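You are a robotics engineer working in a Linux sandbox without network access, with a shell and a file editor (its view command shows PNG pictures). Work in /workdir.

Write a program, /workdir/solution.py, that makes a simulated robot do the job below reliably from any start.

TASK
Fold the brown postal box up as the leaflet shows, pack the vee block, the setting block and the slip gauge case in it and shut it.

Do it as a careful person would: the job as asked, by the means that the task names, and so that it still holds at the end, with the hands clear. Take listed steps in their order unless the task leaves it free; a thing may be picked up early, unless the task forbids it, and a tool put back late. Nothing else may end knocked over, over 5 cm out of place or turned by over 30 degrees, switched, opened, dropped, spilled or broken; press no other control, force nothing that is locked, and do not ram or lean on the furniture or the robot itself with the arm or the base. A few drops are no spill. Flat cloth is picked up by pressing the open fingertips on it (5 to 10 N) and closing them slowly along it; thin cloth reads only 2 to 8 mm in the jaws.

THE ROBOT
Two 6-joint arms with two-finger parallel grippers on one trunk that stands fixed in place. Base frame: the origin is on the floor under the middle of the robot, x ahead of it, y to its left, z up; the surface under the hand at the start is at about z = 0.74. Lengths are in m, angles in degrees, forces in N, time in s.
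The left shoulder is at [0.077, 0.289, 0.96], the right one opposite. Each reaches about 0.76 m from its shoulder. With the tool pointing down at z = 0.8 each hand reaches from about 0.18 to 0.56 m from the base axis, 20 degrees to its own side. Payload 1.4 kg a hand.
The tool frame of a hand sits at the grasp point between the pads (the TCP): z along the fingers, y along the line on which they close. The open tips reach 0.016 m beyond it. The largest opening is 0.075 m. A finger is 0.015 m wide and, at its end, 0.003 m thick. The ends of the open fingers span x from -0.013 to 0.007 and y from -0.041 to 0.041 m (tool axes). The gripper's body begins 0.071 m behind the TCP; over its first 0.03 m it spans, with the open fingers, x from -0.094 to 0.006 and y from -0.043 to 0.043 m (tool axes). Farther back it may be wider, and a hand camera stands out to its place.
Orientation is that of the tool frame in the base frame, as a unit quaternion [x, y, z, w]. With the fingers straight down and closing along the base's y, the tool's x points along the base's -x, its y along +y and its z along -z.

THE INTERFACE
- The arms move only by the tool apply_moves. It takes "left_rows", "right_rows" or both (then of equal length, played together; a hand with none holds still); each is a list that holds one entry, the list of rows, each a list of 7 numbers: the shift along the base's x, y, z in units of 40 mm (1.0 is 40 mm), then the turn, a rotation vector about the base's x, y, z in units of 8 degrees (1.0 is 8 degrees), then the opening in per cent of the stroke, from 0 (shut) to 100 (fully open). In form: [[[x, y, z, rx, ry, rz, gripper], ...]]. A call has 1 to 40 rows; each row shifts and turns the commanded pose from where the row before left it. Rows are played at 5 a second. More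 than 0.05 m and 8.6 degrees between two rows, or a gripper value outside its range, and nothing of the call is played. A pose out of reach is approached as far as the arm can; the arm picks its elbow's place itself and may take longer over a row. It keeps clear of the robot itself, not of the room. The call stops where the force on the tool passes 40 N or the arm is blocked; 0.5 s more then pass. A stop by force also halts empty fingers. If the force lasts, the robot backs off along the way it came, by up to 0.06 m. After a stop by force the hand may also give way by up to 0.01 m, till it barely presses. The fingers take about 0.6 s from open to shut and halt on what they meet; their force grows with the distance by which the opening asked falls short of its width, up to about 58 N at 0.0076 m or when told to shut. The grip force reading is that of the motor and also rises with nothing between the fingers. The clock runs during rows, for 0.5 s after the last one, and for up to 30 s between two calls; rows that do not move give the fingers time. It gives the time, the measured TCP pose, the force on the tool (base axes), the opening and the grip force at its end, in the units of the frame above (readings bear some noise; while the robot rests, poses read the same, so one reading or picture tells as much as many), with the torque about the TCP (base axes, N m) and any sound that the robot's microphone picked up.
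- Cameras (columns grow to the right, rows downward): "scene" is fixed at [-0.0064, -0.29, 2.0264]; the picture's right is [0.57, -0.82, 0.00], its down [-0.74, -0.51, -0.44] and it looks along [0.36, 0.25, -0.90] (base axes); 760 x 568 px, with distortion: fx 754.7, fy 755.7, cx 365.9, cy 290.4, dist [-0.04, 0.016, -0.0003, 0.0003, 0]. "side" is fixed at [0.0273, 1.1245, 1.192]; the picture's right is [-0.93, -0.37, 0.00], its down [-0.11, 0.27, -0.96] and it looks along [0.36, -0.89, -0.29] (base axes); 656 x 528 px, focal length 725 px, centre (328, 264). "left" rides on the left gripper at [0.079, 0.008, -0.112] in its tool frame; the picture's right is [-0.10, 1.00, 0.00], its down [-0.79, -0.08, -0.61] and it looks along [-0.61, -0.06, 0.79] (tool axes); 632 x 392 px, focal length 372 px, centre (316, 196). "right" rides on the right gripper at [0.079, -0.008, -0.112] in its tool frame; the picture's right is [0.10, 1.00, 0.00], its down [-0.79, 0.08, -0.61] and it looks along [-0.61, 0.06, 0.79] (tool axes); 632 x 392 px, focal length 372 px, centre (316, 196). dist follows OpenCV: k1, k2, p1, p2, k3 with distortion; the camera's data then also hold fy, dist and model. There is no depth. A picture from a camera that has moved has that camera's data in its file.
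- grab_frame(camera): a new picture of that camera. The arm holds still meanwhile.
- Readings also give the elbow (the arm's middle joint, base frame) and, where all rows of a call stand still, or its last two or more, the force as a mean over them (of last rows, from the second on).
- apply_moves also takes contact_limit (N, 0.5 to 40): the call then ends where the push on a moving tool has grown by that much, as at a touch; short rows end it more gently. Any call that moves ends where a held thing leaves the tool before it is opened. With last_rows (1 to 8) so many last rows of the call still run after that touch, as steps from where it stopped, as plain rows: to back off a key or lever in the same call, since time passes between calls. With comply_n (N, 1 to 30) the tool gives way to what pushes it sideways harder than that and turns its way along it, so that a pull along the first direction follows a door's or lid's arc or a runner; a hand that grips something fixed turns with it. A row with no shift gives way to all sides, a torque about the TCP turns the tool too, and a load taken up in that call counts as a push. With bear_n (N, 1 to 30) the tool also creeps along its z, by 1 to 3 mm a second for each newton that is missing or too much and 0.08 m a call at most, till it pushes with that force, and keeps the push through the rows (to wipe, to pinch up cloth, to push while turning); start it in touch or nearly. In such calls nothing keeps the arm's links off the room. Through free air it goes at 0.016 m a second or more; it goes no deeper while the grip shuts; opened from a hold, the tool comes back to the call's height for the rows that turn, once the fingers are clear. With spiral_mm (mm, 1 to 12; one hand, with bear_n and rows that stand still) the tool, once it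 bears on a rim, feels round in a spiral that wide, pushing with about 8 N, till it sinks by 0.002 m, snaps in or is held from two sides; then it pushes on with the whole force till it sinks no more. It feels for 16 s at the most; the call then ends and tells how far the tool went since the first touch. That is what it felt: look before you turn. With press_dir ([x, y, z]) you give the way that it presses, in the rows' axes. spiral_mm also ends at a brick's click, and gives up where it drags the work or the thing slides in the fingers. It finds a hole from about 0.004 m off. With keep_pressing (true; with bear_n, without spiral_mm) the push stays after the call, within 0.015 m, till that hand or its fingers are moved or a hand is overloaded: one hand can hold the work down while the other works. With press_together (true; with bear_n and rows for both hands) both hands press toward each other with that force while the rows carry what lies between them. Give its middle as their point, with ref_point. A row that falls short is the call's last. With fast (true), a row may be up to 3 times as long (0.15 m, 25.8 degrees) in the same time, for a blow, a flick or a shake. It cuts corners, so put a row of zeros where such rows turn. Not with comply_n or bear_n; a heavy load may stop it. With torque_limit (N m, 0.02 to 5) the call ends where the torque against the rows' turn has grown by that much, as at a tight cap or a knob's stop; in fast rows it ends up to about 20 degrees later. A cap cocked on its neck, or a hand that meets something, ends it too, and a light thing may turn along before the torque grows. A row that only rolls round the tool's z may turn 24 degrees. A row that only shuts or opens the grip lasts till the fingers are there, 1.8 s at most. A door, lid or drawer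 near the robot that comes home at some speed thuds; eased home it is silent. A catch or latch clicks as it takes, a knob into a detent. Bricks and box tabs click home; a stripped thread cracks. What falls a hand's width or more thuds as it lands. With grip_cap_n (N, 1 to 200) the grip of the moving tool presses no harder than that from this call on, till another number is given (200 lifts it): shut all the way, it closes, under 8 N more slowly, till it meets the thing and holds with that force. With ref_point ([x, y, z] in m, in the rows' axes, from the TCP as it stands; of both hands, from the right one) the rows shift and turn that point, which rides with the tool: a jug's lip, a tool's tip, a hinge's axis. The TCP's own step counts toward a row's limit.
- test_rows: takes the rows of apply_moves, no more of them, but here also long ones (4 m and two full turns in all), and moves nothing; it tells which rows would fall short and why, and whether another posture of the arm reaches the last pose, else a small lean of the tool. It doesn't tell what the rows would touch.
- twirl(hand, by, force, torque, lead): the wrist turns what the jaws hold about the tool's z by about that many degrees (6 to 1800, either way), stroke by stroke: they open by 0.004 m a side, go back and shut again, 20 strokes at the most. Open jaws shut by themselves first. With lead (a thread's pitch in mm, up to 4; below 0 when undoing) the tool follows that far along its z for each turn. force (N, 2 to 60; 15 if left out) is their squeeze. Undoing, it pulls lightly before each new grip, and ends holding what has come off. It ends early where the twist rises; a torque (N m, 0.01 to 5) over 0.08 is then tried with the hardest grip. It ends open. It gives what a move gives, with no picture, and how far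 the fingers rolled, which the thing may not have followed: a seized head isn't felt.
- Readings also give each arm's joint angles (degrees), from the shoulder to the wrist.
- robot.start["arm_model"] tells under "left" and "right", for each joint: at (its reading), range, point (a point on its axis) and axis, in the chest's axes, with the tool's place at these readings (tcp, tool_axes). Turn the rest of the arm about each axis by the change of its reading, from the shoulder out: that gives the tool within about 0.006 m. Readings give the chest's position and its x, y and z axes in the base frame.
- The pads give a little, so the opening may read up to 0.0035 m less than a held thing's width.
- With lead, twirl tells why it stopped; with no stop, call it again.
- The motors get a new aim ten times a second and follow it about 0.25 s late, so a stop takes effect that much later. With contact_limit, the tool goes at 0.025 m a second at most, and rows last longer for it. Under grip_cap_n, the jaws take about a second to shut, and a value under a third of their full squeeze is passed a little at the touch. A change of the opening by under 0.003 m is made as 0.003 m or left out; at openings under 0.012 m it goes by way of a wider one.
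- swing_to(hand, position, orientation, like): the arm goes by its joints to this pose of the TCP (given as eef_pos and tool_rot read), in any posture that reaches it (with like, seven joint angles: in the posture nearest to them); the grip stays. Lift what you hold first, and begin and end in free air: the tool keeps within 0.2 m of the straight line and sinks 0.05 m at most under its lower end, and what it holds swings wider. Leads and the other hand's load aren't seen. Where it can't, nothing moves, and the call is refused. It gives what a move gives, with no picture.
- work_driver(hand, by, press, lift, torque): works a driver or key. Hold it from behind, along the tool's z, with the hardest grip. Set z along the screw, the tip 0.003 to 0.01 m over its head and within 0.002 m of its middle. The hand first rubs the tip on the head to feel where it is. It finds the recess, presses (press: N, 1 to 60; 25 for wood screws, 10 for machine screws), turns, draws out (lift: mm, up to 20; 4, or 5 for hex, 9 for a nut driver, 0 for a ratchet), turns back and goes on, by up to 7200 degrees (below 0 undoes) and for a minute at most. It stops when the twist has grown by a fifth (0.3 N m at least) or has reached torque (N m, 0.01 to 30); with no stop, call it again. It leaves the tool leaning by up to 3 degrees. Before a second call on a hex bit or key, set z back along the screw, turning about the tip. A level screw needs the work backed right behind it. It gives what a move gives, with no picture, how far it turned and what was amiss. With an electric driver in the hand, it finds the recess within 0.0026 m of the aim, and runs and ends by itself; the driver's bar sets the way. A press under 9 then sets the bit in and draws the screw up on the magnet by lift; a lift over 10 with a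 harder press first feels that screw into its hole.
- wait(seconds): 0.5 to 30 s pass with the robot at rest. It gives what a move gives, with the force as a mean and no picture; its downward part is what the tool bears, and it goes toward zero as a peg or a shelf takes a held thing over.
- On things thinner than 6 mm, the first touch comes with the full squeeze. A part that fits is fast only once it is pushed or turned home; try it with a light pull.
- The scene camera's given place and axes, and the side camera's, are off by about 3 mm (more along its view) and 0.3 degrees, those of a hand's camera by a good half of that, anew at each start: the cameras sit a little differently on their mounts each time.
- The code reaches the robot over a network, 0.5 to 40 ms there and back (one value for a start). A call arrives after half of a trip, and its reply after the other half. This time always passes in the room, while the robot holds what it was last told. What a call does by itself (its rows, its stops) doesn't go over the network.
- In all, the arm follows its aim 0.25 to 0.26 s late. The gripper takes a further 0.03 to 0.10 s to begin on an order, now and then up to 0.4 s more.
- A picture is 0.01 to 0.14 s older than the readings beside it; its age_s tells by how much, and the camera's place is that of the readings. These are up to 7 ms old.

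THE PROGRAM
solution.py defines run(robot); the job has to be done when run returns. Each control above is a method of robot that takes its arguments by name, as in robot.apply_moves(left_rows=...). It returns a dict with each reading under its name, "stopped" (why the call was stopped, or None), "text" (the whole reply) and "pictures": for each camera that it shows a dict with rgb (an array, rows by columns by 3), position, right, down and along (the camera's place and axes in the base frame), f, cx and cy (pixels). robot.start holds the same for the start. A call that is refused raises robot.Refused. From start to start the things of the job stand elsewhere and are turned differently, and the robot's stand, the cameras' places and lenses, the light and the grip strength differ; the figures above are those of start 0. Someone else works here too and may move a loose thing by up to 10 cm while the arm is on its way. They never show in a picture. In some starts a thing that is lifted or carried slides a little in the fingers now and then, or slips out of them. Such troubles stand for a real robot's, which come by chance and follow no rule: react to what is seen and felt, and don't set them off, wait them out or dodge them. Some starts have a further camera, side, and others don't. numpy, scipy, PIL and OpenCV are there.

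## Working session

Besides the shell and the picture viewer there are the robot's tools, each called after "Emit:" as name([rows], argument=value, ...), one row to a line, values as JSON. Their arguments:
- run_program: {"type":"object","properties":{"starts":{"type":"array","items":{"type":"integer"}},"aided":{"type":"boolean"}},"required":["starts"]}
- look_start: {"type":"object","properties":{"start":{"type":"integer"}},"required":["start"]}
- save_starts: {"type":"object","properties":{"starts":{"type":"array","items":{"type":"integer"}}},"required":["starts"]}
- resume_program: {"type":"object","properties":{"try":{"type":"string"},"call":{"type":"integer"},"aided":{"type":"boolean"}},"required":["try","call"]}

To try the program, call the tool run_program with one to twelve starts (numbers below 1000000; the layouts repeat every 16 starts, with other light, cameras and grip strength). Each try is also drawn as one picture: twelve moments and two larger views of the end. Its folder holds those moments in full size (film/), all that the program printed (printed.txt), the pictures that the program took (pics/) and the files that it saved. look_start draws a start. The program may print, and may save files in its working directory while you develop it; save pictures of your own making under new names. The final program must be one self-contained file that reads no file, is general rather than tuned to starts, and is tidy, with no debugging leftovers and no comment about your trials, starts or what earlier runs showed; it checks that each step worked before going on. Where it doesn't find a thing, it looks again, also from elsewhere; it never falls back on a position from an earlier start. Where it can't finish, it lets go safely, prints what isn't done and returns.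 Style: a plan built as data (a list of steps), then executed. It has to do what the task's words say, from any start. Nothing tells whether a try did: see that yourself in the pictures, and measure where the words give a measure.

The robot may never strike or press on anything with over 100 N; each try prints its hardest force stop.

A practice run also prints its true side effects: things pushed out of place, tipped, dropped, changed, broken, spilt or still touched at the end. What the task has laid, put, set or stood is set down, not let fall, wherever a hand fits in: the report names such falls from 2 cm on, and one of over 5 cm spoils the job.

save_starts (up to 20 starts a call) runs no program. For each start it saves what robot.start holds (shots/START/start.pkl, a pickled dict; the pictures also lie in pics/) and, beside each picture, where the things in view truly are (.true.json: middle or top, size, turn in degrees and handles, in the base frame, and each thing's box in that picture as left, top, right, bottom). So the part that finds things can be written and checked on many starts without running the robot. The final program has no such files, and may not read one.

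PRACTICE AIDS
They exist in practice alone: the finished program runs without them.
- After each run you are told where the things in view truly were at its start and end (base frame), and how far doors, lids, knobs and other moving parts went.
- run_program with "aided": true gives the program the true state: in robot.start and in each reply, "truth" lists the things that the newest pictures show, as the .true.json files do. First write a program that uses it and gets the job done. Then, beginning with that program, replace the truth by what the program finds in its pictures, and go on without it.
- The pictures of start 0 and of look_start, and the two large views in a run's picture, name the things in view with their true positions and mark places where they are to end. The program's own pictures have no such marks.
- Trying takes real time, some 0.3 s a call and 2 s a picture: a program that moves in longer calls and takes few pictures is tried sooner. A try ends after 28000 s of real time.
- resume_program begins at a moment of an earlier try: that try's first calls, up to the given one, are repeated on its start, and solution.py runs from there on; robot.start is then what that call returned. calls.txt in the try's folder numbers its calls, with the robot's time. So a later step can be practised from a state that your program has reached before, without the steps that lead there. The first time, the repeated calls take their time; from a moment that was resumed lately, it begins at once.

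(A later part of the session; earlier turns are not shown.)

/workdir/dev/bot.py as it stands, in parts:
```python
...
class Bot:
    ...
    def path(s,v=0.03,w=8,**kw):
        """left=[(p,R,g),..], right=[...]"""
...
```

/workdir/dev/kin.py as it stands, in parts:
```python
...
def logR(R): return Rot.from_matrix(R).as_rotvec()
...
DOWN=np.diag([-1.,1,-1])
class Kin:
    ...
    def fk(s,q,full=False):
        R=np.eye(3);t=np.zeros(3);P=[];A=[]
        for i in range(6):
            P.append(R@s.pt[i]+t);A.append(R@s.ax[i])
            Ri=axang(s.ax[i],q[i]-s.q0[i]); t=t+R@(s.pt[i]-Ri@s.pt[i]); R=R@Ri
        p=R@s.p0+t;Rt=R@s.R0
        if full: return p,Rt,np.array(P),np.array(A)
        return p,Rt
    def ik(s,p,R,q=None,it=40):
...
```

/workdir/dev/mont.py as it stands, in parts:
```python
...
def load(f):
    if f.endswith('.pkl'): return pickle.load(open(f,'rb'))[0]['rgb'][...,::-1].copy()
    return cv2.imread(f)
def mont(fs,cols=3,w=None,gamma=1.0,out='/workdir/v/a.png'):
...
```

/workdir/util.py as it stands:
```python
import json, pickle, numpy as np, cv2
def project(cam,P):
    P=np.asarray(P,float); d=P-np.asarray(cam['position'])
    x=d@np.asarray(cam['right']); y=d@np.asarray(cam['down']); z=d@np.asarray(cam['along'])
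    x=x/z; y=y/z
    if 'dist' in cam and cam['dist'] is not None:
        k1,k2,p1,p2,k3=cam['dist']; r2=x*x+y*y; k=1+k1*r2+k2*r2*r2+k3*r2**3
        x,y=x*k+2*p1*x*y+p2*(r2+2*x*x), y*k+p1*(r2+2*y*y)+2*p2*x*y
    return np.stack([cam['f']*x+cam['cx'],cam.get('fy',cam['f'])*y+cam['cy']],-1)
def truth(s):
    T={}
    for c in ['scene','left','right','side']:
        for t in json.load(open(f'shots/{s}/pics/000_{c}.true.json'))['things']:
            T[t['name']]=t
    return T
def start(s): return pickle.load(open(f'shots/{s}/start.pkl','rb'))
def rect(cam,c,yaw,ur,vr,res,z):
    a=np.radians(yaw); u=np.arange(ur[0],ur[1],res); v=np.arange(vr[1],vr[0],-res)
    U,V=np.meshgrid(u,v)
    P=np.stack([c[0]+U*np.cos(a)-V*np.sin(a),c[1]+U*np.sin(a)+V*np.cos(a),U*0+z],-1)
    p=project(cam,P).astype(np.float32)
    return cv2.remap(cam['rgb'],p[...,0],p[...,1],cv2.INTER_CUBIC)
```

View /workdir/v/a.png

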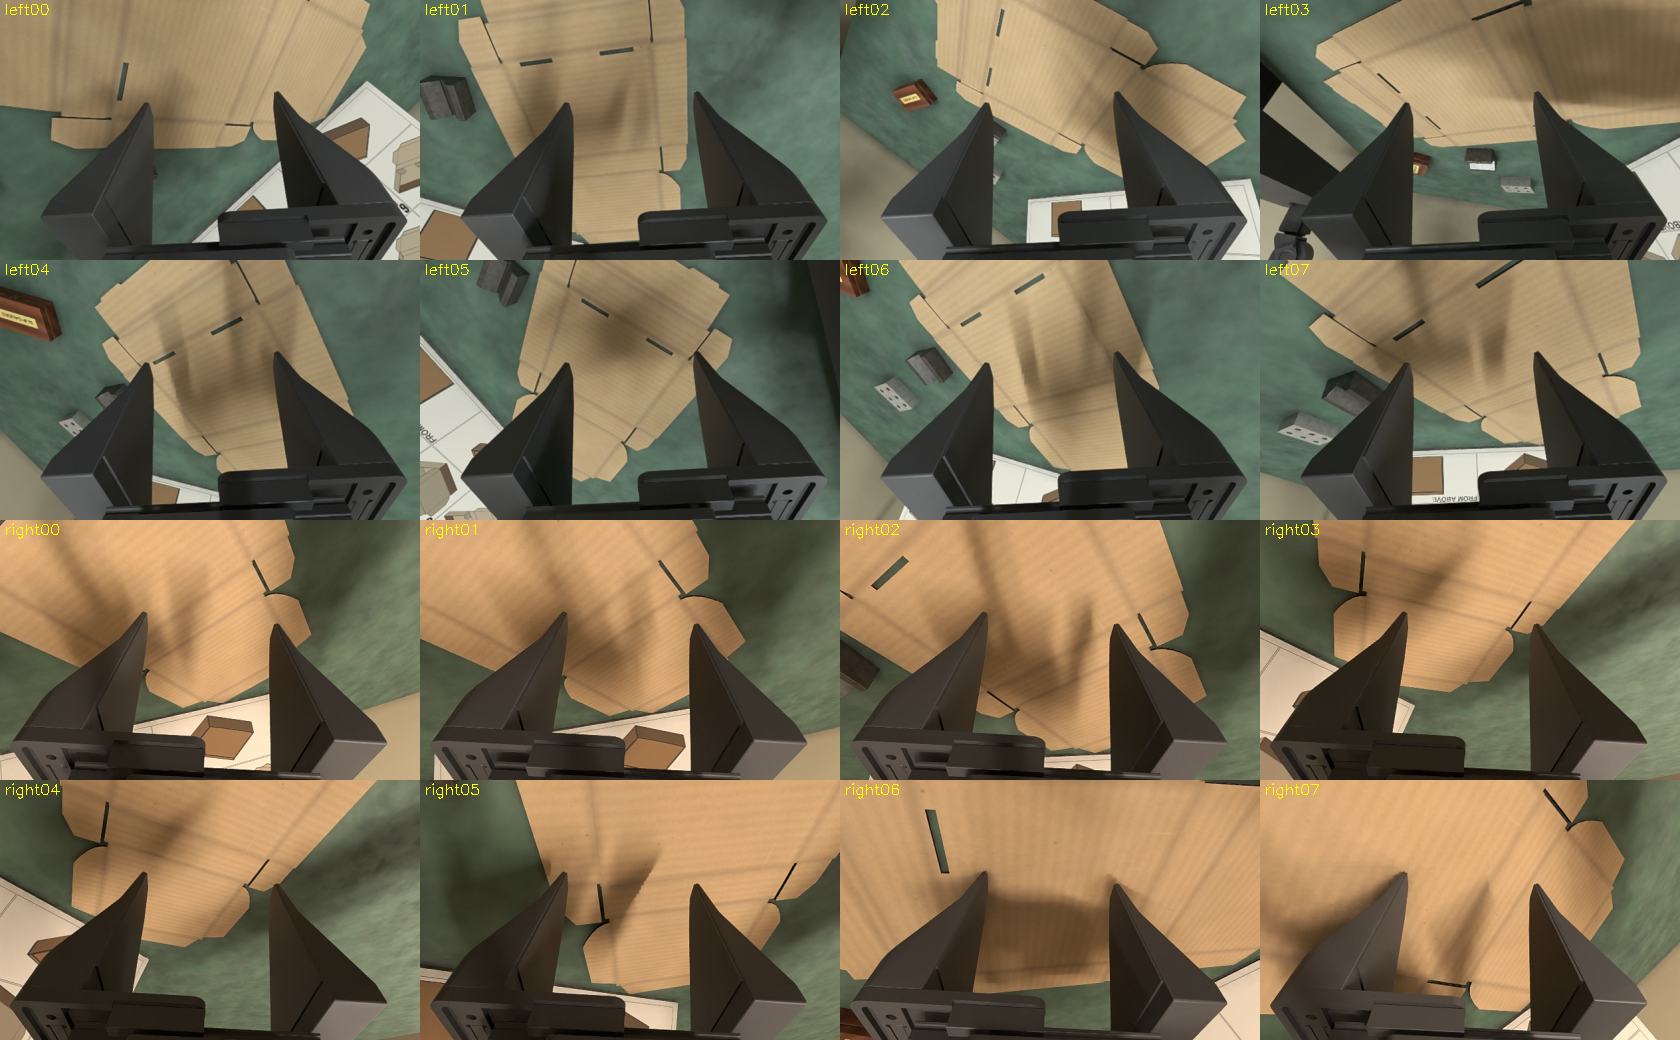

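```bash
cd /workdir; cat > dev/fit0.py <<'E'
import sys; sys.path[:0]=['/workdir','/workdir/dev']
from util import *; from kin import *
from scipy.ndimage import map_coordinates
half=[(29,-152),(30,-155),(60,-155),(62,-152),(77,-152),(79,-116.4),(79,-109.7),(82,-109.7),(82,-71.5),(84.5,-68),(84.5,-115),(109,-115),(118,-97),(118,-68),(119.7,-68),(119.7,68),(118,68),(118,97),(109,115),(84.5,115),(84.5,68),(82,71.5),(82,109.5),(77,109.5),(77,115),(92,127),(107,150),(107,226),(77,238),(77,242.8),(70,242.8),(61,273)]
OUT=np.array(half+[(-u,v) for u,v in half[::-1]])/1000
SL=[np.array([(a,-62.8),(b,-62.8),(b,-66.8),(a,-66.8)])/1000 for a,b in((27,63),(-63,-27))]
def samples(step=.004):
    P=[];N=[]
    for poly in [OUT]+SL:
        for a,b in zip(poly,np.roll(poly,-1,0)):
            L=np.linalg.norm(b-a); n=int(L/step)
            if L<.0035: continue
            n=max(n,1);t=(b-a)/L
            for i in range(n): P.append(a+(b-a)*(i+.5)/n);N.append([t[1],-t[0]])
    return np.c_[P,np.full(len(P),.0015)],np.c_[N,np.zeros(len(N))]
SP,SN=samples()
def camRT(cam): return np.array([cam['right'],cam['down'],cam['along']]).T,np.array(cam['position'])
def withpose(cam,R,t): return dict(cam,position=t,right=R[:,0],down=R[:,1],along=R[:,2])
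def feat(rgb):
    f=cv2.GaussianBlur(rgb.astype(np.float32),(0,0),.7)
    return f
def fit(cam,Rb,tb):
    f=feat(cam['rgb']); ch=np.log((f[...,0]+8)/(f[...,1]+8)); red=f[...,0]
    Rc,tc=camRT(cam); u,_,vt=np.linalg.svd(Rc); Rc=u@vt
    W=SP@Rb.T+tb; Nw=SN@Rb.T; h,w=ch.shape
    for rad in [50,40,30,20,14,10,6,4,3,3]:
        c=withpose(cam,Rc,tc); p=project(c,W); n=project(c,W+Nw*.001)-p
        T=project(c,W+np.cross([0,0,1],Nw)*.001)-p; T/=np.linalg.norm(T,axis=1)[:,None]
        nn=np.c_[T[:,1],-T[:,0]]; nn*=np.sign((nn*n).sum(1))[:,None]
        ok=(p[:,0]>3)&(p[:,0]<w-4)&(p[:,1]>3)&(p[:,1]<h-4)&((W-tc)@Rc[:,2]>.03)
        s=np.arange(-rad-3,rad+3.1,.5); q=p[:,None]+s[None,:,None]*nn[:,None]
        C=map_coordinates(ch,[q[...,1],q[...,0]],order=1,mode='nearest'); Rr=map_coordinates(red,[q[...,1],q[...,0]],order=1,mode='nearest')
        g=(C[:,:-12]-C[:,12:]); gr=(Rr[:,4:-8]-Rr[:,8:-4])
        sc=np.where(g>.25,gr,0)*(1-.3*np.abs(s[6:-6])/rad); k=sc.argmax(1); best=sc.max(1); ok&=best>10
        k1=np.clip(k,1,gr.shape[1]-2); i=np.arange(len(k)); a,b,cc=gr[i,k1-1],gr[i,k1],gr[i,k1+1]
        d=s[6:-6][k]+.5*np.clip(.5*(a-cc)/np.minimum(a-2*b+cc,-1e-3),-1,1)
        if ok.sum()<15: return None
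        tgt=(p+d[:,None]*nn)[ok]; nk=nn[ok]; Wk=W[ok]
        for it in range(4):
            def res(x):
                R=rv(x[3:])@Rc
                return ((project(withpose(cam,R,tc+x[:3]),Wk)-tgt)*nk).sum(1)
            r=res(np.zeros(6)); J=np.array([(res(np.eye(6)[j]*1e-5)-r)/1e-5 for j in range(6)]).T
            wt=1/(1+(r/(rad*.25))**2)**2
            lam=np.diag([1/.02**2]*3+[1/.1**2]*3)*(rad/4)**2
            A=J.T@(J*wt[:,None]); x=-np.linalg.solve(A+lam,J.T@(wt*r)); Rc=rv(x[3:])@Rc; tc=tc+x[:3]
    cov=np.linalg.inv(A+lam*1e-3)*.25
    return Rc,tc,(np.abs(r)<1).sum(),ok.sum(),cov
def draw(cam,Rb,tb):
    im=cam['rgb'][...,::-1].copy()
    for x,y in project(cam,SP@Rb.T+tb): 
        if abs(x)<2000 and abs(y)<2000: cv2.circle(im,(int(round(x)),int(round(y))),1,(255,0,0),-1)
    return im
if __name__=='__main__':
    import glob; from mont import mont
    np.set_printoptions(precision=1,suppress=True,linewidth=200)
    run=sys.argv[1]; ims=[]; data=[]
    for f in sorted(glob.glob(run+'/[lr]*.pkl')):
        cam,last,T=pickle.load(open(f,'rb')); h='left' if 'left' in f else 'right'
        b=[t for t in T if t['name']=='brown postal box'][0]; Rb=Rz(b['yaw']); tb=np.array([*b['centre'][:2],.7415])
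        o=fit(cam,Rb,tb)
        if o is None: print(f,'none'); continue
        Rc,tc,ni,no,cov=o; R0,t0=camRT(cam); p=np.array(last[h+'_eef_pos'])
        dR=Rc@R0.T; pt=tc+dR@(p-t0)
        print(f[-11:-4],b['centre'][:2],p*1000,np.array(last[h+'_joint angles'])[[0,1,3,4,5,6]],'dtcp',(pt-p)*1000,'drot',np.degrees(logR(dR)),ni,no,'%.1f'%(1000*np.sqrt(np.trace(cov[:3,:3]))))
        ims.append(draw(withpose(cam,Rc,tc),Rb,tb)); data.append((h,last,cam,Rc,tc,ni,no,cov,b))
    pickle.dump(data,open(run+'/fits.pk','wb'))
    mont(ims[::4],4,420)
E
python3 dev/fit0.py runs/004_start13 | awk 'NR<=16 || (NR>24 && NR<=36)'
```

```text
/left00 [0.387, 0.067] [351.8  21.2 861.7] [ 52.3  48.8  66.   71.9 116.7  21.8] dtcp [ 4.   7.8 -2.6] drot [1.4 1.2 1.4] 128 150 0.8
/left01 [0.387, 0.067] [299.3  78.5 893.3] [ 33.6  19.1 103.1  58.7  85.6  62.6] dtcp [1.6 3.2 0.1] drot [1.5 2.  0.9] 162 182 0.7
/left02 [0.387, 0.067] [366.7 185.2 921.4] [ 13.2  22.9  91.6  66.5  70.6 -19. ] dtcp [0.7 3.2 1.3] drot [0.1 2.  0.9] 180 213 0.6
/left03 [0.387, 0.067] [418.8 183.2 841.3] [ 13.1  33.2  93.3  54.6  65.2 -67.8] dtcp [1.4 6.5 1.2] drot [0.4 2.3 0.7] 154 157 1.0
/left04 [0.387, 0.067] [280.3  80.6 865. ] [ 34.1  10.3 122.1  34.9  79.   37.6] dtcp [ 0.6  7.2 -2.6] drot [0.9 1.8 1. ] 161 174 0.7
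/left05 [0.387, 0.067] [274.4  23.1 912.2] [ 44.9   1.4 122.4  39.   89.  108.3] dtcp [ 3.8  7.2 -4.9] drot [1.5 1.7 0.9] 209 232 0.7
/left06 [0.387, 0.067] [312.  127.6 870.1] [ 22.9   8.7 123.   34.9  76.2  29.3] dtcp [-1.2  3.   1.5] drot [1.  2.2 1. ] 157 170 1.2
/left07 [0.387, 0.067] [319.7  38.7 827.6] [ 46.7  22.6 113.2  29.4 104.1  46.5] dtcp [ 1.2  7.9 -3.6] drot [1.5 1.7 0.8] 188 208 0.3
/left08 [0.387, 0.067] [367.9  58.8 842.5] [ 43.8  42.7  78.8  60.1 106.2  10.2] dtcp [ 1.4  6.2 -1.1] drot [1.1 1.5 1. ] 150 183 0.5
/left09 [0.387, 0.067] [356.4  -7.1 903.6] [41.6 25.4 91.2 53.8 93.6 98.1] dtcp [ 3.8  7.6 -5.3] drot [1.8 1.8 1. ] 179 187 0.7
/left10 [0.387, 0.067] [361.1  12.2 859. ] [41.4 28.6 96.1 41.4 96.7 55.3] dtcp [ 1.7  7.2 -3.1] drot [1.3 1.8 0.9] 148 178 0.5
/left11 [0.387, 0.067] [300.3  67.5 863.1] [ 57.3  27.2 102.4  50.1 115.9  -5.4] dtcp [ 2.1 11.8 -4.4] drot [1.4 1.  1.4] 165 181 0.5
/left12 [0.387, 0.067] [402.8 192.8 882.8] [ 18.   20.2 101.8  56.1  76.6 -90.9] dtcp [-0.7  7.4 -1.3] drot [0.3 1.9 1.2] 144 154 0.9
/left13 [0.387, 0.067] [474.5 150.5 913.1] [  18.8   38.1   67.8   76.2   73.3 -109.4] dtcp [ 1.5  9.2 -0.7] drot [0.6 1.8 1.4] 149 163 0.9
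/left14 [0.387, 0.067] [381.   67.3 842.6] [ 46.5  27.5 105.6  34.4 102.2 -60.3] dtcp [ 0.2 11.3 -3.6] drot [1.3 1.4 0.9] 135 165 0.7
/left15 [0.387, 0.067] [391.3 182.5 924.6] [  22.7   -1.3  122.2   38.1   82.  -101.5] dtcp [-1.5  7.2 -5. ] drot [0.5 2.  0.9] 137 149 1.3
right00 [0.387, 0.067] [390.9 106.2 838.8] [46.3 51.3 64.  46.8 88.1 54.8] dtcp [-0.6  5.2 -1.6] drot [ 0.8 -0.6  1.8] 123 133 0.6
right01 [0.387, 0.067] [397.7 133.1 831.9] [48.9 75.7 16.9 76.6 93.  62.5] dtcp [ 2.2  8.3 -2.3] drot [ 1.  -0.2  1.6] 124 136 0.6
right02 [0.387, 0.067] [377.6  98.3 805.9] [48.2 66.9 40.1 68.9 93.  58. ] dtcp [-5.3  4.2 -4.7] drot [ 1.2 -0.   1.9] 120 153 0.4
right03 [0.387, 0.067] [420.   72.2 855.2] [44.3 71.4 19.8 78.  84.6 -1.1] dtcp [ 1.2  5.2 -2.8] drot [ 1.3 -0.5  2.2] 140 160 0.6
right04 [0.387, 0.067] [419.4  70.9 862.1] [44.5 71.6 17.8 79.9 84.6 -4. ] dtcp [ 3.7  5.2 -2. ] drot [ 1.3 -0.5  1.9] 143 161 0.6
right05 [0.387, 0.067] [456.9  29.5 795.2] [36.2 71.4 34.2 66.  82.4 13.4] dtcp [ 0.6  4.2 -2.2] drot [ 1.2 -0.7  2.1] 114 131 0.5
right06 [0.387, 0.067] [371.1  81.6 767.5] [ 49.4  51.8  78.8  43.5  99.9 109.3] dtcp [-3.2  3.4 -2.9] drot [ 1.3 -0.   2.3] 70 78 0.6
right07 [0.41, 0.075] [443.4  90.6 774.5] [34.7 64.  62.  35.3 65.7 60.2] dtcp [-3.1  4.9  2.5] drot [ 1.3 -1.4  2.1] 81 95 0.5
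right08 [0.402, 0.122] [441.4 128.2 776.7] [ 49.7  51.5  88.4   9.  108.1 117.1] dtcp [-1.6  3.5  1.2] drot [-0.2 -1.1  1.7] 76 80 1.8
right09 [0.394, 0.071] [430.1  45.7 777.4] [ 34.   44.6 118.5 -28.6  76.9 100.2] dtcp [-6.   3.3  5.7] drot [ 0.2 -2.1  1.6] 82 97 1.3
right10 [0.392, 0.067] [379.6  57.2 771.5] [ 39.6  40.8 113.1 -15.6  70.9  23.8] dtcp [-5.   2.3  3.4] drot [ 1.5 -2.   1.9] 105 106 2.0
right11 [0.382, 0.063] [385.8  55.4 788.3] [ 35.6  40.8 111.8  -7.3  68.9  76.6] dtcp [-5.4  1.9  2.8] drot [ 0.8 -1.9  2.6] 107 133 0.4
```

```bash
cd /workdir; python3 dev/fit0.py runs/004_start14 | awk '{print $1,$2,$3}' | tr '\n' ' ' | cut -c1-1500; cat > dev/cal0.py <<'E'
import sys; sys.path[:0]=['/workdir','/workdir/dev']
from fit0 import *
from scipy.optimize import least_squares
np.set_printoptions(precision=2,suppress=True,linewidth=200)
for run,s in (('runs/004_start13',13),('runs/004_start14',14)):
  D=pickle.load(open(run+'/fits.pk','rb')); st=start(s)
  for h in ('left','right'):
    K=Kin(st['arm_model'][h],np.array([0,0,.96]))
    d=[x for x in D if x[0]==h and x[5]>90 and x[8]['centre'][:2]==D[0][8]['centre'][:2] and x[1][h+'_eef_pos'][2]>.79]
    if len(d)<8: continue
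    pre=[]
    for _,last,cam,Rc,tc,ni,no,cov,b in d:
        q=np.radians(np.array(last[h+'_joint angles'])[[0,1,3,4,5,6]]); p,R,P,A=K.fk(q,True)
        R0,t0=camRT(cam); u,_,vt=np.linalg.svd(R0); R0=u@vt
        pm=np.array(last[h+'_eef_pos']); Rm=Rot.from_quat(last[h+'_tool_rot']).as_matrix()
        # gravity torque (rough)
        ms=[(1,1.5,(P[1]+P[2])/2),(2,1.0,(P[2]+P[3])/2),(3,.45,(P[3]+P[4])/2),(4,.4,P[5]),(5,.6,p+R@[-.04,0,-.09])]
        tau=np.array([sum(np.cross(c-P[j],[0,0,-9.81*m])@A[j] for k,m,c in ms if k>=j) for j in range(6)])
        pre.append((P,A,pm,Rm,R0,t0,Rc,tc,tau,np.linalg.cholesky(np.linalg.inv(cov+np.diag([.0003**2]*3+[.001**2]*3))).T,p,last))
    print(h,'fk err',np.std([x[10]-x[2] for x in pre],0)*1000,np.mean([x[10]-x[2] for x in pre],0)*1000)
    for mode in ('rigid','off','off+sag','off+sag+lash'):
        def res(x,out=False):
            r=[];e=[]
            for P,A,pm,Rm,R0,t0,Rc,tc,tau,L,_,_ in pre:
                dq=x[:6]*(mode!='rigid')+x[6:12]*tau*('sag' in mode)+x[12:18]*np.tanh(tau/.05)*('lash' in mode)
                w=A.T@dq; t=t0+np.cross(A,t0-P).T@dq+Rm@x[18:21]; w=w+Rm@x[21:24]
                wb=x[27:30]*([1,1,1] if mode=='rigid' else np.array([0,0,1])); t=t+x[24:27]+np.cross(wb,t-[.39,.07,.74]); w=w+wb
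                rr=np.r_[tc-t,logR(Rc@R0.T@rv(-w))]; r.append(L@rr)
                e.append(np.r_[(rr[:3]+np.cross(rr[3:],pm-t0))*1000,np.degrees(rr[3:])])
            if out: return np.array(e)
            return np.r_[np.concatenate(r),x[:6]/.03,x[6:12]/.01,x[12:18]/.01,x[18:21]/.002,x[21:24]/.004,x[24:27]/(.02 if mode=='rigid' else .0005),x[27:30]/(.05 if mode=='rigid' else .006)]
        o=least_squares(res,np.zeros(30),loss='soft_l1'); x=o.x
        print(s,h,len(d),mode,'rms',np.sqrt((res(x,True)**2).mean(0)),'off',np.degrees(x[:6]),'sag',np.degrees(x[6:12]),'lash',np.degrees(x[12:18]),'cam',x[18:21]*1000,np.degrees(x[21:24]))
E
echo; python3 dev/cal0.py
```

```text
/left00 [0.39, 0.076] /left01 [0.39, 0.076] /left02 [0.39, 0.076] /left03 [0.39, 0.076] /left04 [0.39, 0.076] /left05 [0.39, 0.076] /left06 [0.39, 0.076] /left07 [0.39, 0.076] /left08 [0.39, 0.076] /left09 [0.39, 0.076] /left10 [0.39, 0.076] /left11 [0.39, 0.076] /left12 [0.39, 0.076] /left13 [0.39, 0.076] /left14 [0.39, 0.076] /left15 [0.39, 0.076] /left16 [0.39, 0.076] /left17 [0.39, 0.076] /left18 [0.39, 0.076] /left19 [0.39, 0.076] /left20 [0.39, 0.076] /left21 [0.39, 0.076] /left22 [0.39, 0.076] /left23 [0.39, 0.076] right00 [0.39, 0.076] right01 [0.39, 0.076] right02 [0.39, 0.076] right03 [0.39, 0.076] right04 [0.39, 0.076] right05 [0.39, 0.076] right06 [0.39, 0.076] right07 [0.39, 0.068] right08 [0.39, 0.068] right09 [0.39, 0.068] right10 [0.39, 0.068] right11 [0.392, 0.063] right12 [0.392, 0.063] right13 [0.392, 0.063] right14 [0.392, 0.063] right15 [0.375, 0.08] right16 [0.375, 0.08] right17 [0.375, 0.08] right18 [0.422, 0.128] right19 [0.316, 0.072] right20 [0.316, 0.072] right21 [0.317, 0.073] right22 [0.317, 0.073] right23 [0.317, 0.073] 

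left fk err [0.24 0.22 0.31] [-0.05  0.04  0.02]
13 left 24 rigid rms [1.62 1.9  2.44 0.43 0.33 0.29] off [0. 0. 0. 0. 0. 0.] sag [0. 0. 0. 0. 0. 0.] lash [0. 0. 0. 0. 0. 0.] cam [ 1.15 -1.17  4.07] [-0.1  -0.2  -0.25]
13 left 24 off rms [1.28 0.97 1.51 0.24 0.24 0.26] off [-0.58 -0.11  1.28  0.91 -0.28  0.26] sag [ 0. -0.  0.  0. -0.  0.] lash [-0. -0.  0.  0. -0.  0.] cam [ 1.22 -1.62 -2.74] [-0.17 -0.04  0.04]
13 left 24 off+sag rms [1.18 1.02 1.45 0.2  0.22 0.26] off [-0.66 -0.11  1.06  1.34 -0.24  0.33] sag [ 0.    0.02 -0.1   0.76  0.46  0.12] lash [ 0. -0. -0.  0.  0.  0.] cam [ 1.48 -1.63 -0.7 ] [-0.16 -0.06  0.04]
13 left 24 off+sag+lash rms [1.21 1.02 1.45 0.2  0.21 0.26] off [-0.66 -0.11  0.9   1.28 -0.24  0.31] sag [ 0.    0.02 -0.09  0.58  0.21  0.01] lash [ 0.   -0.01  0.09  0.12  0.04  0.24] cam [ 1.47 -1.64 -0.84] [-0.17 -0.06  0.04]
left fk err [0.18 0.25 0.2 ] [ 0.08 -0.06  0.08]
14 left 24 rigid rms [1.97 2.37 2.75 0.29 0.64 0.43] off [0. 0. 0. 0. 0. 0.] sag [0. 0. 0. 0. 0. 0.] lash [0. 0. 0. 0. 0. 0.] cam [0.68 5.26 4.44] [-0.17 -0.44  3.06]
14 left 24 off rms [1.73 1.66 1.06 0.24 0.39 0.3 ] off [ 0.88 -0.16  1.17  0.51  1.93 -3.6 ] sag [ 0. -0.  0. -0.  0. -0.] lash [ 0.  0.  0. -0.  0. -0.] cam [ 0.63 -1.28 -1.87] [-0.21 -0.27  0.06]
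14 left 24 off+sag rms [1.77 1.7  1.01 0.22 0.36 0.3 ] off [ 0.73 -0.11  0.81  0.89  1.98 -3.47] sag [-0.    0.01 -0.08  0.72  0.01  0.22] lash [ 0. -0. -0.  0.  0. -0.] cam [ 0.83 -1.4   0.33] [-0.2  -0.28  0.06]
14 left 24 off+sag+lash rms [1.78 1.69 1.01 0.2  0.34 0.26] off [ 0.7  -0.07  0.64  0.92  1.97 -3.47] sag [ 0.    0.01 -0.07  0.37 -0.73  0.02] lash [-0.   -0.01  0.07  0.19  0.1   0.78] cam [ 0.94 -1.43  0.43] [-0.21 -0.28  0.06]
```

```bash
cd /workdir; cat > solution.py <<'E'
import sys; sys.path.insert(0,'/workdir/dev')
from bot import *
def run(robot):
    b=Bot(robot)
    K={h:Kin(robot.start['arm_model'][h],np.array([0,0,.96])) for h in H}
    log=[]
    def go(Q,tag,n=1):
        b.path(**{h:[(*K[h].fk(Q0[h]+(Q[h]-Q0[h])*(i+1)/n),50) for i in range(n)] for h in H})
        Q0.update(Q)
        log.append((tag,dict(Q),{k:v for k,v in b.last.items() if k not in('pictures','text','truth')}))
    Q0={h:b.q(h) for h in H}
    rng=np.random.default_rng(0)
    for x,y,z in ((.33,.2,.86),(.5,.2,.86)):
        C={h:K[h].ik(np.array([x,y*sg,z]),DOWN)[0] for h,sg in zip(H,(1,-1))}
        go(C,'go',10)
        sg=np.array([1,1,-1,1,1,1])
        for a in list(np.arange(0,3.1,.5))+list(np.arange(2.5,-3.1,-.5))+list(np.arange(-2.5,.1,.5)):
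            go({h:C[h]+np.radians(a)*sg for h in H},'loop')
        for i in range(14):
            d=np.radians(rng.uniform(-5,5,6))*[1,.6,.6,2,2,3]
            go({h:C[h]+d for h in H},'rand',[3,6,12][i%3])
            go(dict(Q0),'rest')
    pickle.dump(log,open('log.pk','wb'))
E
```

```text
(no output)
```

Emit:
run_program(starts=[11])

```text
start 11: the program ran to its end; ended at 116 s after 108 calls; force stops 0; side effects: none; picture: runs/005_start11/film.png
truly, at the start (base frame, m): brown postal box middle [0.358, 0.062, 0.741], turned -75.0 degrees; vee block middle [0.449, -0.068, 0.752], turned 95.0 degrees; brown postal box inside top [0.36, 0.063, 0.743], turned -75.0 degrees; setting block middle [0.509, -0.147, 0.75], turned 166.0 degrees; slip gauge case middle [0.603, -0.093, 0.751], turned 35.0 degrees; brown postal box left side middle [0.332, 0.159, 0.741], turned to 0.0 degrees (shut 90.0, open 0.0); brown postal box left front ear middle [0.244, 0.135, 0.741], turned to 0.0 degrees (shut 90.0, open 0.0); brown postal box front wall middle [0.271, 0.038, 0.741], turned to -0.0 degrees (shut 90.0, open 0.0); brown postal box wall top middle [0.249, 0.033, 0.741], turned to 0.0 degrees (shut 90.0, open 0.0); brown postal box left back ear middle [0.419, 0.182, 0.741], turned to 0.0 degrees (shut 90.0, open 0.0); brown postal box inner wall middle [0.228, 0.027, 0.741], turned to 0.0 degrees (shut 90.0, open 0.0); brown postal box right front ear middle [0.296, -0.059, 0.741], turned to 0.0 degrees (shut 90.0, open 0.0); brown postal box back wall middle [0.446, 0.086, 0.741], turned to -0.0 degrees (shut 90.0, open 0.0); brown postal box right side middle [0.385, -0.035, 0.741], turned to 0.0 degrees (shut 90.0, open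 0.0); brown postal box right back ear middle [0.471, -0.011, 0.741], turned to 0.0 degrees (shut 90.0, open 0.0); brown postal box left lid wing middle [0.507, 0.197, 0.741], turned to 0.0 degrees (shut 90.0, open 0.0)
truly, at the end (base frame, m): brown postal box middle [0.358, 0.062, 0.741], turned -75.0 degrees; vee block middle [0.449, -0.068, 0.752], turned 95.0 degrees; brown postal box inside top [0.36, 0.063, 0.743], turned -75.0 degrees; setting block middle [0.509, -0.147, 0.75], turned 166.0 degrees; slip gauge case middle [0.603, -0.093, 0.751], turned 35.0 degrees; brown postal box left lid wing middle [0.507, 0.197, 0.741], turned to 0.0 degrees (shut 90.0, open 0.0); brown postal box lid middle [0.529, 0.108, 0.741], turned to 0.0 degrees (shut 90.0, open 0.0); brown postal box left back ear middle [0.419, 0.182, 0.741], turned to 0.0 degrees (shut 90.0, open 0.0); brown postal box lid flap middle [0.607, 0.129, 0.741], turned to 0.0 degrees (shut 90.0, open 0.0); brown postal box back wall middle [0.446, 0.086, 0.741], turned to -0.0 degrees (shut 90.0, open 0.0); brown postal box right lid wing middle [0.555, 0.021, 0.741], turned to 0.0 degrees (shut 90.0, open 0.0); brown postal box right back ear middle [0.471, -0.011, 0.741], turned to 0.0 degrees (shut 90.0, open 0.0); box leaflet middle [0.7, 0.271, 0.873], turned -58.0 degrees; brown postal box left side middle [0.332, 0.159, 0.741], turned to 0.0 degrees (shut 90.0, open 0.0); brown postal box right side middle [0.385, -0.035, 0.741], turned to 0.0 degrees (shut 90.0, open 0.0); brown postal box right front ear middle [0.296, -0.059, 0.741], turned to 0.0 degrees (shut 90.0, open 0.0)
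truly, parts that move: brown postal box left side turns from 90 (shut) to 0 (open) degrees: 0 at the start, 0 to 0 on the way, 0 at the end; brown postal box left front ear turns from 90 (shut) to 0 (open) degrees: 0 at the start, 0 to 0 on the way, 0 at the end; brown postal box front wall turns from 90 (shut) to 0 (open) degrees: -0 at the start, -0 to -0 on the way, -0 at the end; brown postal box wall top turns from 90 (shut) to 0 (open) degrees: 0 at the start, 0 to 0 on the way, 0 at the end; brown postal box left back ear turns from 90 (shut) to 0 (open) degrees: 0 at the start, 0 to 0 on the way, 0 at the end; brown postal box inner wall turns from 90 (shut) to 0 (open) degrees: 0 at the start, 0 to 0 on the way, 0 at the end; brown postal box right front ear turns from 90 (shut) to 0 (open) degrees: 0 at the start, 0 to 0 on the way, 0 at the end; brown postal box back wall turns from 90 (shut) to 0 (open) degrees: -0 at the start, -0 to -0 on the way, -0 at the end
```

```bash
cd /workdir; cat > /tmp/a.py <<'E'
import pickle,numpy as np,glob
np.set_printoptions(precision=2,suppress=True,linewidth=200,floatmode='fixed',sign=' ')
L=pickle.load(open(sorted(glob.glob('runs/*/log.pk'))[-1],'rb'))
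pv=None
for i,(tag,Q,r) in enumerate(L):
    s=''
    for h in ('left','right'):
        q=np.array(r[h+'_joint angles'])[[0,1,3,4,5,6]]; c=np.degrees(Q[h]); s+=' '+str(q-c)
    if i<42 or (54<=i<80 and i%2==0): print(tag,(np.degrees(Q['left'])-pv).round(1) if pv is not None and tag=='rand' else '',s)
    pv=np.degrees(Q['left'])
E
python3 /tmp/a.py
```

```text
go   [ 0.23 -0.36 -0.55  1.22  0.60  0.63] [ 0.54 -1.04 -0.47  1.22 -0.29  0.83]
loop   [ 0.23 -0.36 -0.45  0.52  0.40  0.33] [ 0.54 -1.04 -0.47  0.42 -0.29  0.63]
loop   [-0.17 -0.86  0.05  0.12 -0.00 -0.07] [ 0.04 -1.14  0.03  0.02 -0.69  0.13]
loop   [-0.37 -0.76  0.55 -0.28 -0.40 -0.47] [-0.16 -0.94  0.53 -0.38 -0.69 -0.37]
loop   [-0.47 -1.16  1.05 -0.78 -0.80 -0.77] [-0.36 -0.64  0.73 -0.38 -0.69 -0.77]
loop   [-0.47 -0.76  0.55 -0.48 -0.70 -0.77] [-0.26 -0.74  0.73 -0.28 -0.49 -0.47]
loop   [-0.47 -0.96  1.05 -0.78 -0.70 -0.77] [-0.36 -0.94  1.03 -0.68 -0.79 -0.67]
loop   [-0.27 -1.16  1.25 -0.98 -0.70 -0.37] [-0.36 -1.04  1.03 -0.68 -0.79 -0.57]
loop   [ 0.03 -0.56  0.45 -0.18 -0.00  0.03] [ 0.04 -0.54  0.53 -0.18 -0.29  0.03]
loop   [ 0.33 -0.06 -0.05  0.22  0.40  0.43] [ 0.34 -0.04  0.03  0.32  0.21  0.53]
loop   [ 0.23  0.44 -0.55  0.72  0.70  0.63] [ 0.14  0.46 -0.37  0.42  0.51  0.73]
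loop   [ 0.23  0.84 -0.75  0.72  0.60  0.63] [ 0.44  0.96 -0.67  0.62  0.81  0.73]
loop   [ 0.43  1.14 -0.45  0.52  0.60  0.53] [ 0.34  1.06 -0.57  0.62  0.81  0.63]
loop   [ 0.43  1.64 -0.95  0.92  0.80  0.73] [ 0.54  1.36 -0.77  0.72  0.81  0.63]
loop   [ 0.53  1.14 -0.75  0.82  1.00  0.73] [ 0.34  1.46 -0.87  0.82  0.71  0.53]
loop   [ 0.53  1.44 -0.75  0.92  0.90  0.83] [ 0.44  1.26 -0.67  0.72  0.81  0.83]
loop   [ 0.33  1.24 -0.75  0.72  0.70  0.83] [ 0.44  0.96 -0.47  0.62  0.91  0.63]
loop   [ 0.33  1.54 -1.05  1.02  0.60  0.53] [ 0.34  1.36 -0.67  0.72  0.81  0.73]
loop   [ 0.43  1.34 -0.85  1.02  0.80  0.83] [ 0.34  1.36 -0.77  0.72  0.91  0.63]
loop   [ 0.53  1.34 -0.75  0.82  0.90  0.63] [ 0.24  1.16 -0.57  0.62  0.91  0.63]
loop   [ 0.13  0.84 -0.25  0.32  0.40  0.13] [-0.06  0.56  0.03 -0.08  0.31  0.13]
loop   [-0.17  0.34  0.25 -0.18 -0.10 -0.37] [-0.36  0.06  0.43 -0.38 -0.09 -0.27]
loop   [-0.47 -0.06  0.75 -0.48 -0.50 -0.77] [-0.36 -0.34  0.93 -0.68 -0.49 -0.67]
loop   [-0.47 -0.56  0.85 -0.68 -0.70 -0.57] [-0.46 -0.74  0.73 -0.58 -0.69 -0.77]
loop   [-0.57 -0.86  0.85 -0.68 -1.00 -0.77] [-0.46 -1.14  1.03 -0.68 -0.79 -0.57]
loop   [-0.57 -1.26  1.15 -0.68 -0.70 -0.77] [-0.36 -1.04  1.13 -0.68 -0.59 -0.47]
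rand [ 1.40 -1.40 -2.80 -9.70  6.30 12.40]  [-0.44  0.32  0.90  1.19 -1.17 -1.25] [-0.43  0.34  0.48  1.39 -1.06 -1.55]
rest   [-0.44  0.32  0.80  0.99 -0.87 -0.45] [-0.33  0.34  0.48  0.99 -0.56 -0.55]
rand [ -0.30   2.80   3.00  18.40   0.10 -27.30]  [-0.23 -0.84 -0.71 -0.98 -0.72  1.35] [-0.13 -0.92 -0.43 -1.08 -0.61  1.55]
rest   [-0.23 -0.84 -0.61 -0.58 -0.72  0.45] [-0.03 -0.92 -0.23 -0.78 -0.61  0.55]
rand [  2.50  -4.20   1.10 -15.20   0.90  16.20]  [-0.54  1.34 -0.93  0.90 -0.67 -0.81] [-0.34  1.25 -0.65  0.61 -0.66 -0.91]
rest   [-0.44  1.34 -0.93  0.80 -0.67 -0.41] [-0.34  1.25 -0.65  0.51 -0.56 -0.51]
rand [-5.60  2.30 -4.20 -1.00 -3.90  3.20]  [ 0.23 -0.89  0.58  0.63  0.99 -0.88] [ 0.24 -0.98  0.86  0.64  0.99 -0.88]
rest   [ 0.13 -0.89  0.58  0.63  0.59 -0.48] [ 0.14 -0.88  0.86  0.54  0.59 -0.68]
rand [ 3.20 -0.20  5.80 17.10  0.30  0.10]  [-0.42 -0.56 -0.83 -0.90  0.29 -0.48] [-0.12 -0.65 -0.75 -0.90  0.39 -0.28]
rest   [-0.42 -0.56 -0.83 -0.50  0.19 -0.48] [-0.12 -0.65 -0.65 -0.60  0.39 -0.28]
rand [  0.70   0.00  -5.20  -5.20  -3.20 -10.20]  [-0.25 -0.69  0.94  0.59  0.79  0.92] [-0.25 -0.68  0.72  0.49  0.80  0.73]
rest   [-0.25 -0.69  0.84  0.59  0.69  0.52] [-0.25 -0.68  0.72  0.29  0.70  0.53]
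rand [-2.00  3.00  4.80 -7.30  0.90  0.30]  [ 0.37 -0.90 -0.66  1.16 -0.03  0.08] [ 0.38 -0.88 -0.68  1.16 -0.03  0.18]
rest   [ 0.37 -0.90 -0.56  0.56 -0.03  0.18] [ 0.28 -0.88 -0.58  0.46 -0.03  0.18]
rand [ 1.10 -3.30 -3.30 10.60 -6.90  9.00]  [-0.21  1.21  0.70 -0.79  1.06 -0.56] [-0.20  1.03  0.88 -0.88  0.96 -0.66]
rest   [-0.21  1.11  0.70 -0.59  0.86 -0.36] [-0.20  1.03  0.88 -0.68  0.76 -0.26]
go   [ 0.42 -1.29  0.91 -1.20  0.80  0.92] [ 0.33 -1.37  1.08 -1.19  0.80  1.03]
loop   [ 0.02 -1.19  0.41 -0.40  0.30  0.12] [-0.07 -1.17  0.58 -0.49  0.20  0.13]
loop   [-0.38 -1.19  0.61 -0.40 -0.50 -0.58] [-0.17 -1.47  0.88 -0.59 -0.50 -0.47]
loop   [-0.28 -0.99  0.01 -0.10 -0.70 -0.48] [-0.17 -1.07  0.48 -0.29 -0.60 -0.77]
loop   [ 0.02 -0.59 -0.29  0.20 -0.10 -0.18] [ 0.13 -0.97  0.38 -0.19  0.00  0.03]
loop   [ 0.52  0.41 -1.29  1.10  0.70  0.62] [ 0.23  0.03 -0.52  0.51  0.60  0.63]
loop   [ 0.32  1.31 -1.29  1.00  0.80  0.72] [ 0.23  0.93 -0.12  0.41  0.80  0.63]
loop   [ 0.42  2.01 -0.69  0.90  0.70  0.62] [ 0.33  1.83 -0.32  0.41  0.80  0.63]
loop   [ 0.42  2.41 -1.49  1.20  0.80  0.62] [ 0.23  1.33  0.28  0.11  0.70  0.73]
loop   [ 0.52  2.11 -1.19  1.10  1.00  0.72] [ 0.33  1.63 -0.42  0.51  0.70  0.43]
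loop   [ 0.02  1.31 -0.09  0.20  0.40  0.02] [ 0.03  1.13  0.38 -0.09  0.20  0.13]
loop   [-0.38  0.31  0.21 -0.30 -0.50 -0.78] [-0.27  0.13  1.18 -0.79 -0.70 -0.57]
loop   [-0.38 -0.79  0.71 -0.60 -0.90 -0.78] [-0.27 -0.87  0.58 -0.69 -0.70 -0.37]
```

```bash
cd /workdir; cat > /tmp/a.py <<'E'
import sys; sys.path[:0]=['/workdir','/workdir/dev']
from fit0 import *
res=.00025
acc=0;W=0
for run in ('runs/004_start13','runs/004_start14'):
  for h,last,cam,Rc,tc,ni,no,cov,b in pickle.load(open(run+'/fits.pk','rb')):
    if h!='left' or ni<130: continue
    c=withpose(cam,Rc,tc); f=cam['rgb'].astype(np.float32)
    u=np.arange(-.13,.13,res); v=np.arange(.285,-.165,-res); U,V=np.meshgrid(u,v)
    P=np.stack([U,V,U*0+.0015],-1)@Rz(b['yaw']).T+[*b['centre'][:2],.7415]
    p=project(c,P).astype(np.float32); im=cv2.remap(f,p[...,0],p[...,1],cv2.INTER_LINEAR)
    m=np.ones((392,632),np.float32); cv2.fillPoly(m,[np.array([(225,140),(240,150),(240,310),(410,310),(405,130),(430,130),(632,310),(632,392),(40,392),(55,315)])],0)
    d=P-tc; dist=np.linalg.norm(d,axis=-1)
    w=cv2.remap(m,p[...,0],p[...,1],cv2.INTER_NEAREST)*(-d[...,2]/dist)**6/dist**4*(d@Rc[:,2]>0)
    acc=acc+im*w[...,None];W=W+w
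im=acc/(W[...,None]+1e-9); Wf=W[:,::-1]; im=(acc+acc[:,::-1])/((W+Wf)[...,None]+1e-9)
im=np.clip(im,0,255).astype(np.uint8)[...,::-1].copy()
pp=lambda P:np.c_[(P[:,0]+.13)/res,(.285-P[:,1])/res].round().astype(np.int32)
cv2.polylines(im,[pp(OUT)]+[pp(s) for s in SL],True,(255,0,0),1)
im=im[:,520:].copy()
for v in range(-160,285,10): y=int((.285-v/1000)/res); cv2.line(im,(505,y),(520,y),(0,255,255)); cv2.putText(im,str(v),(478,y-2),0,.33,(0,255,255))
for y0 in (0,900):
  for u in range(0,130,10): x=int(u/1000/res); cv2.line(im,(x,y0),(x,y0+10),(0,255,255)); cv2.putText(im,str(u),(x+2,y0+20),0,.33,(0,255,255))
cv2.imwrite('v/a.png',np.hstack([im[:900],im[900:1800]]))
E
python3 /tmp/a.py
```

```text
(no output)
```

View /workdir/v/a.png

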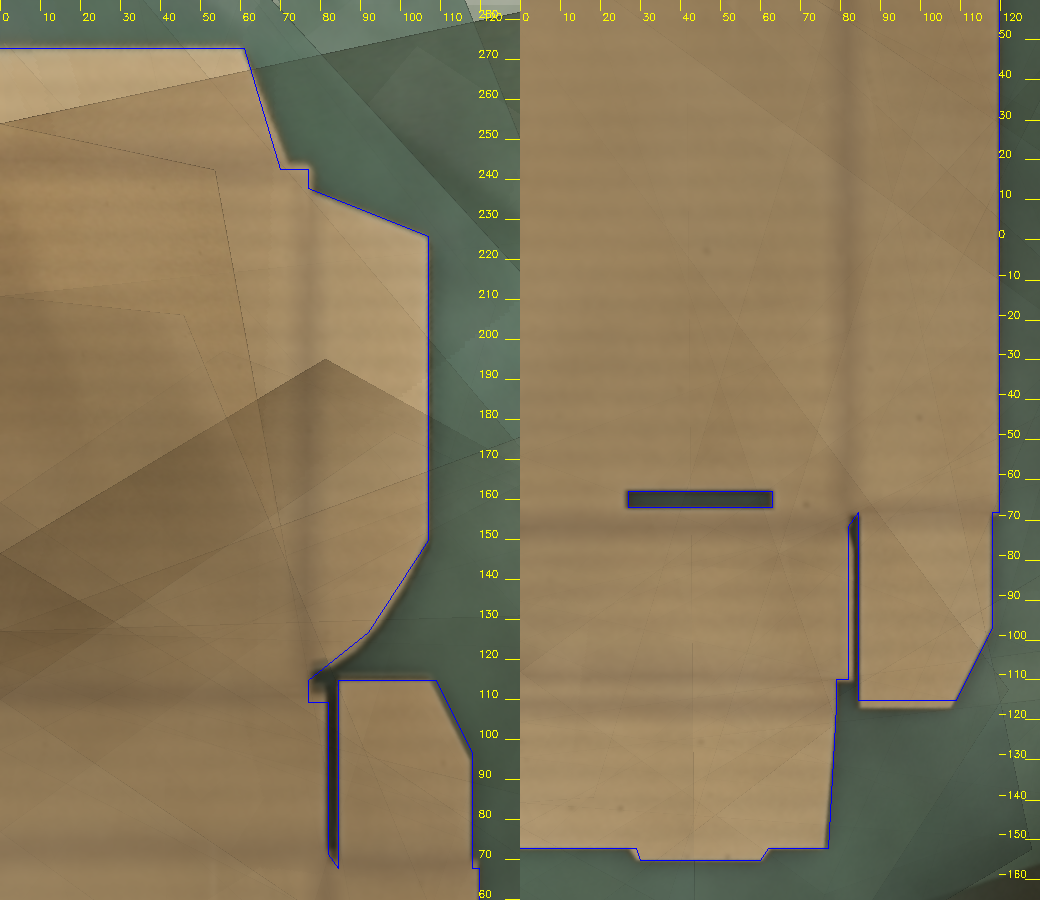

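```bash
cd /workdir; cat > /tmp/a.py <<'E'
import sys; sys.path[:0]=['/workdir','/workdir/dev']
from fit0 import *; from mont import mont
ims=[];res=.0025
for s in range(16):
    d=start(s);T=truth(s)
    im=rect(d['pictures']['scene'],[0,0],-90,(-.55,.45),(.05,.95),res,.74)[...,::-1].copy()
    pp=lambda P:np.c_[(.55-np.array(P)[:,1])/res,(.95-np.array(P)[:,0])/res].round().astype(np.int32)
    b=T['brown postal box']; cv2.polylines(im,[pp(OUT@Rz(b['yaw'])[:2,:2].T+b['centre'][:2])],True,(255,255,0),1)
    for n in ('vee block','setting block','slip gauge case'): cv2.circle(im,tuple(pp([T[n]['centre']])[0]),4,(255,0,255),-1)
    for y in (.3,-.3): cv2.circle(im,tuple(pp([[.06,y]])[0]),int(.49/res),(0,0,255),1)
    cv2.drawMarker(im,tuple(pp([[.4,0]])[0]),(0,0,255)); cv2.putText(im,str(s),(5,20),0,.7,(0,255,255),2)
    ims.append(im)
mont(ims,4,400)
E
python3 /tmp/a.py
```

```text
(no output)
```

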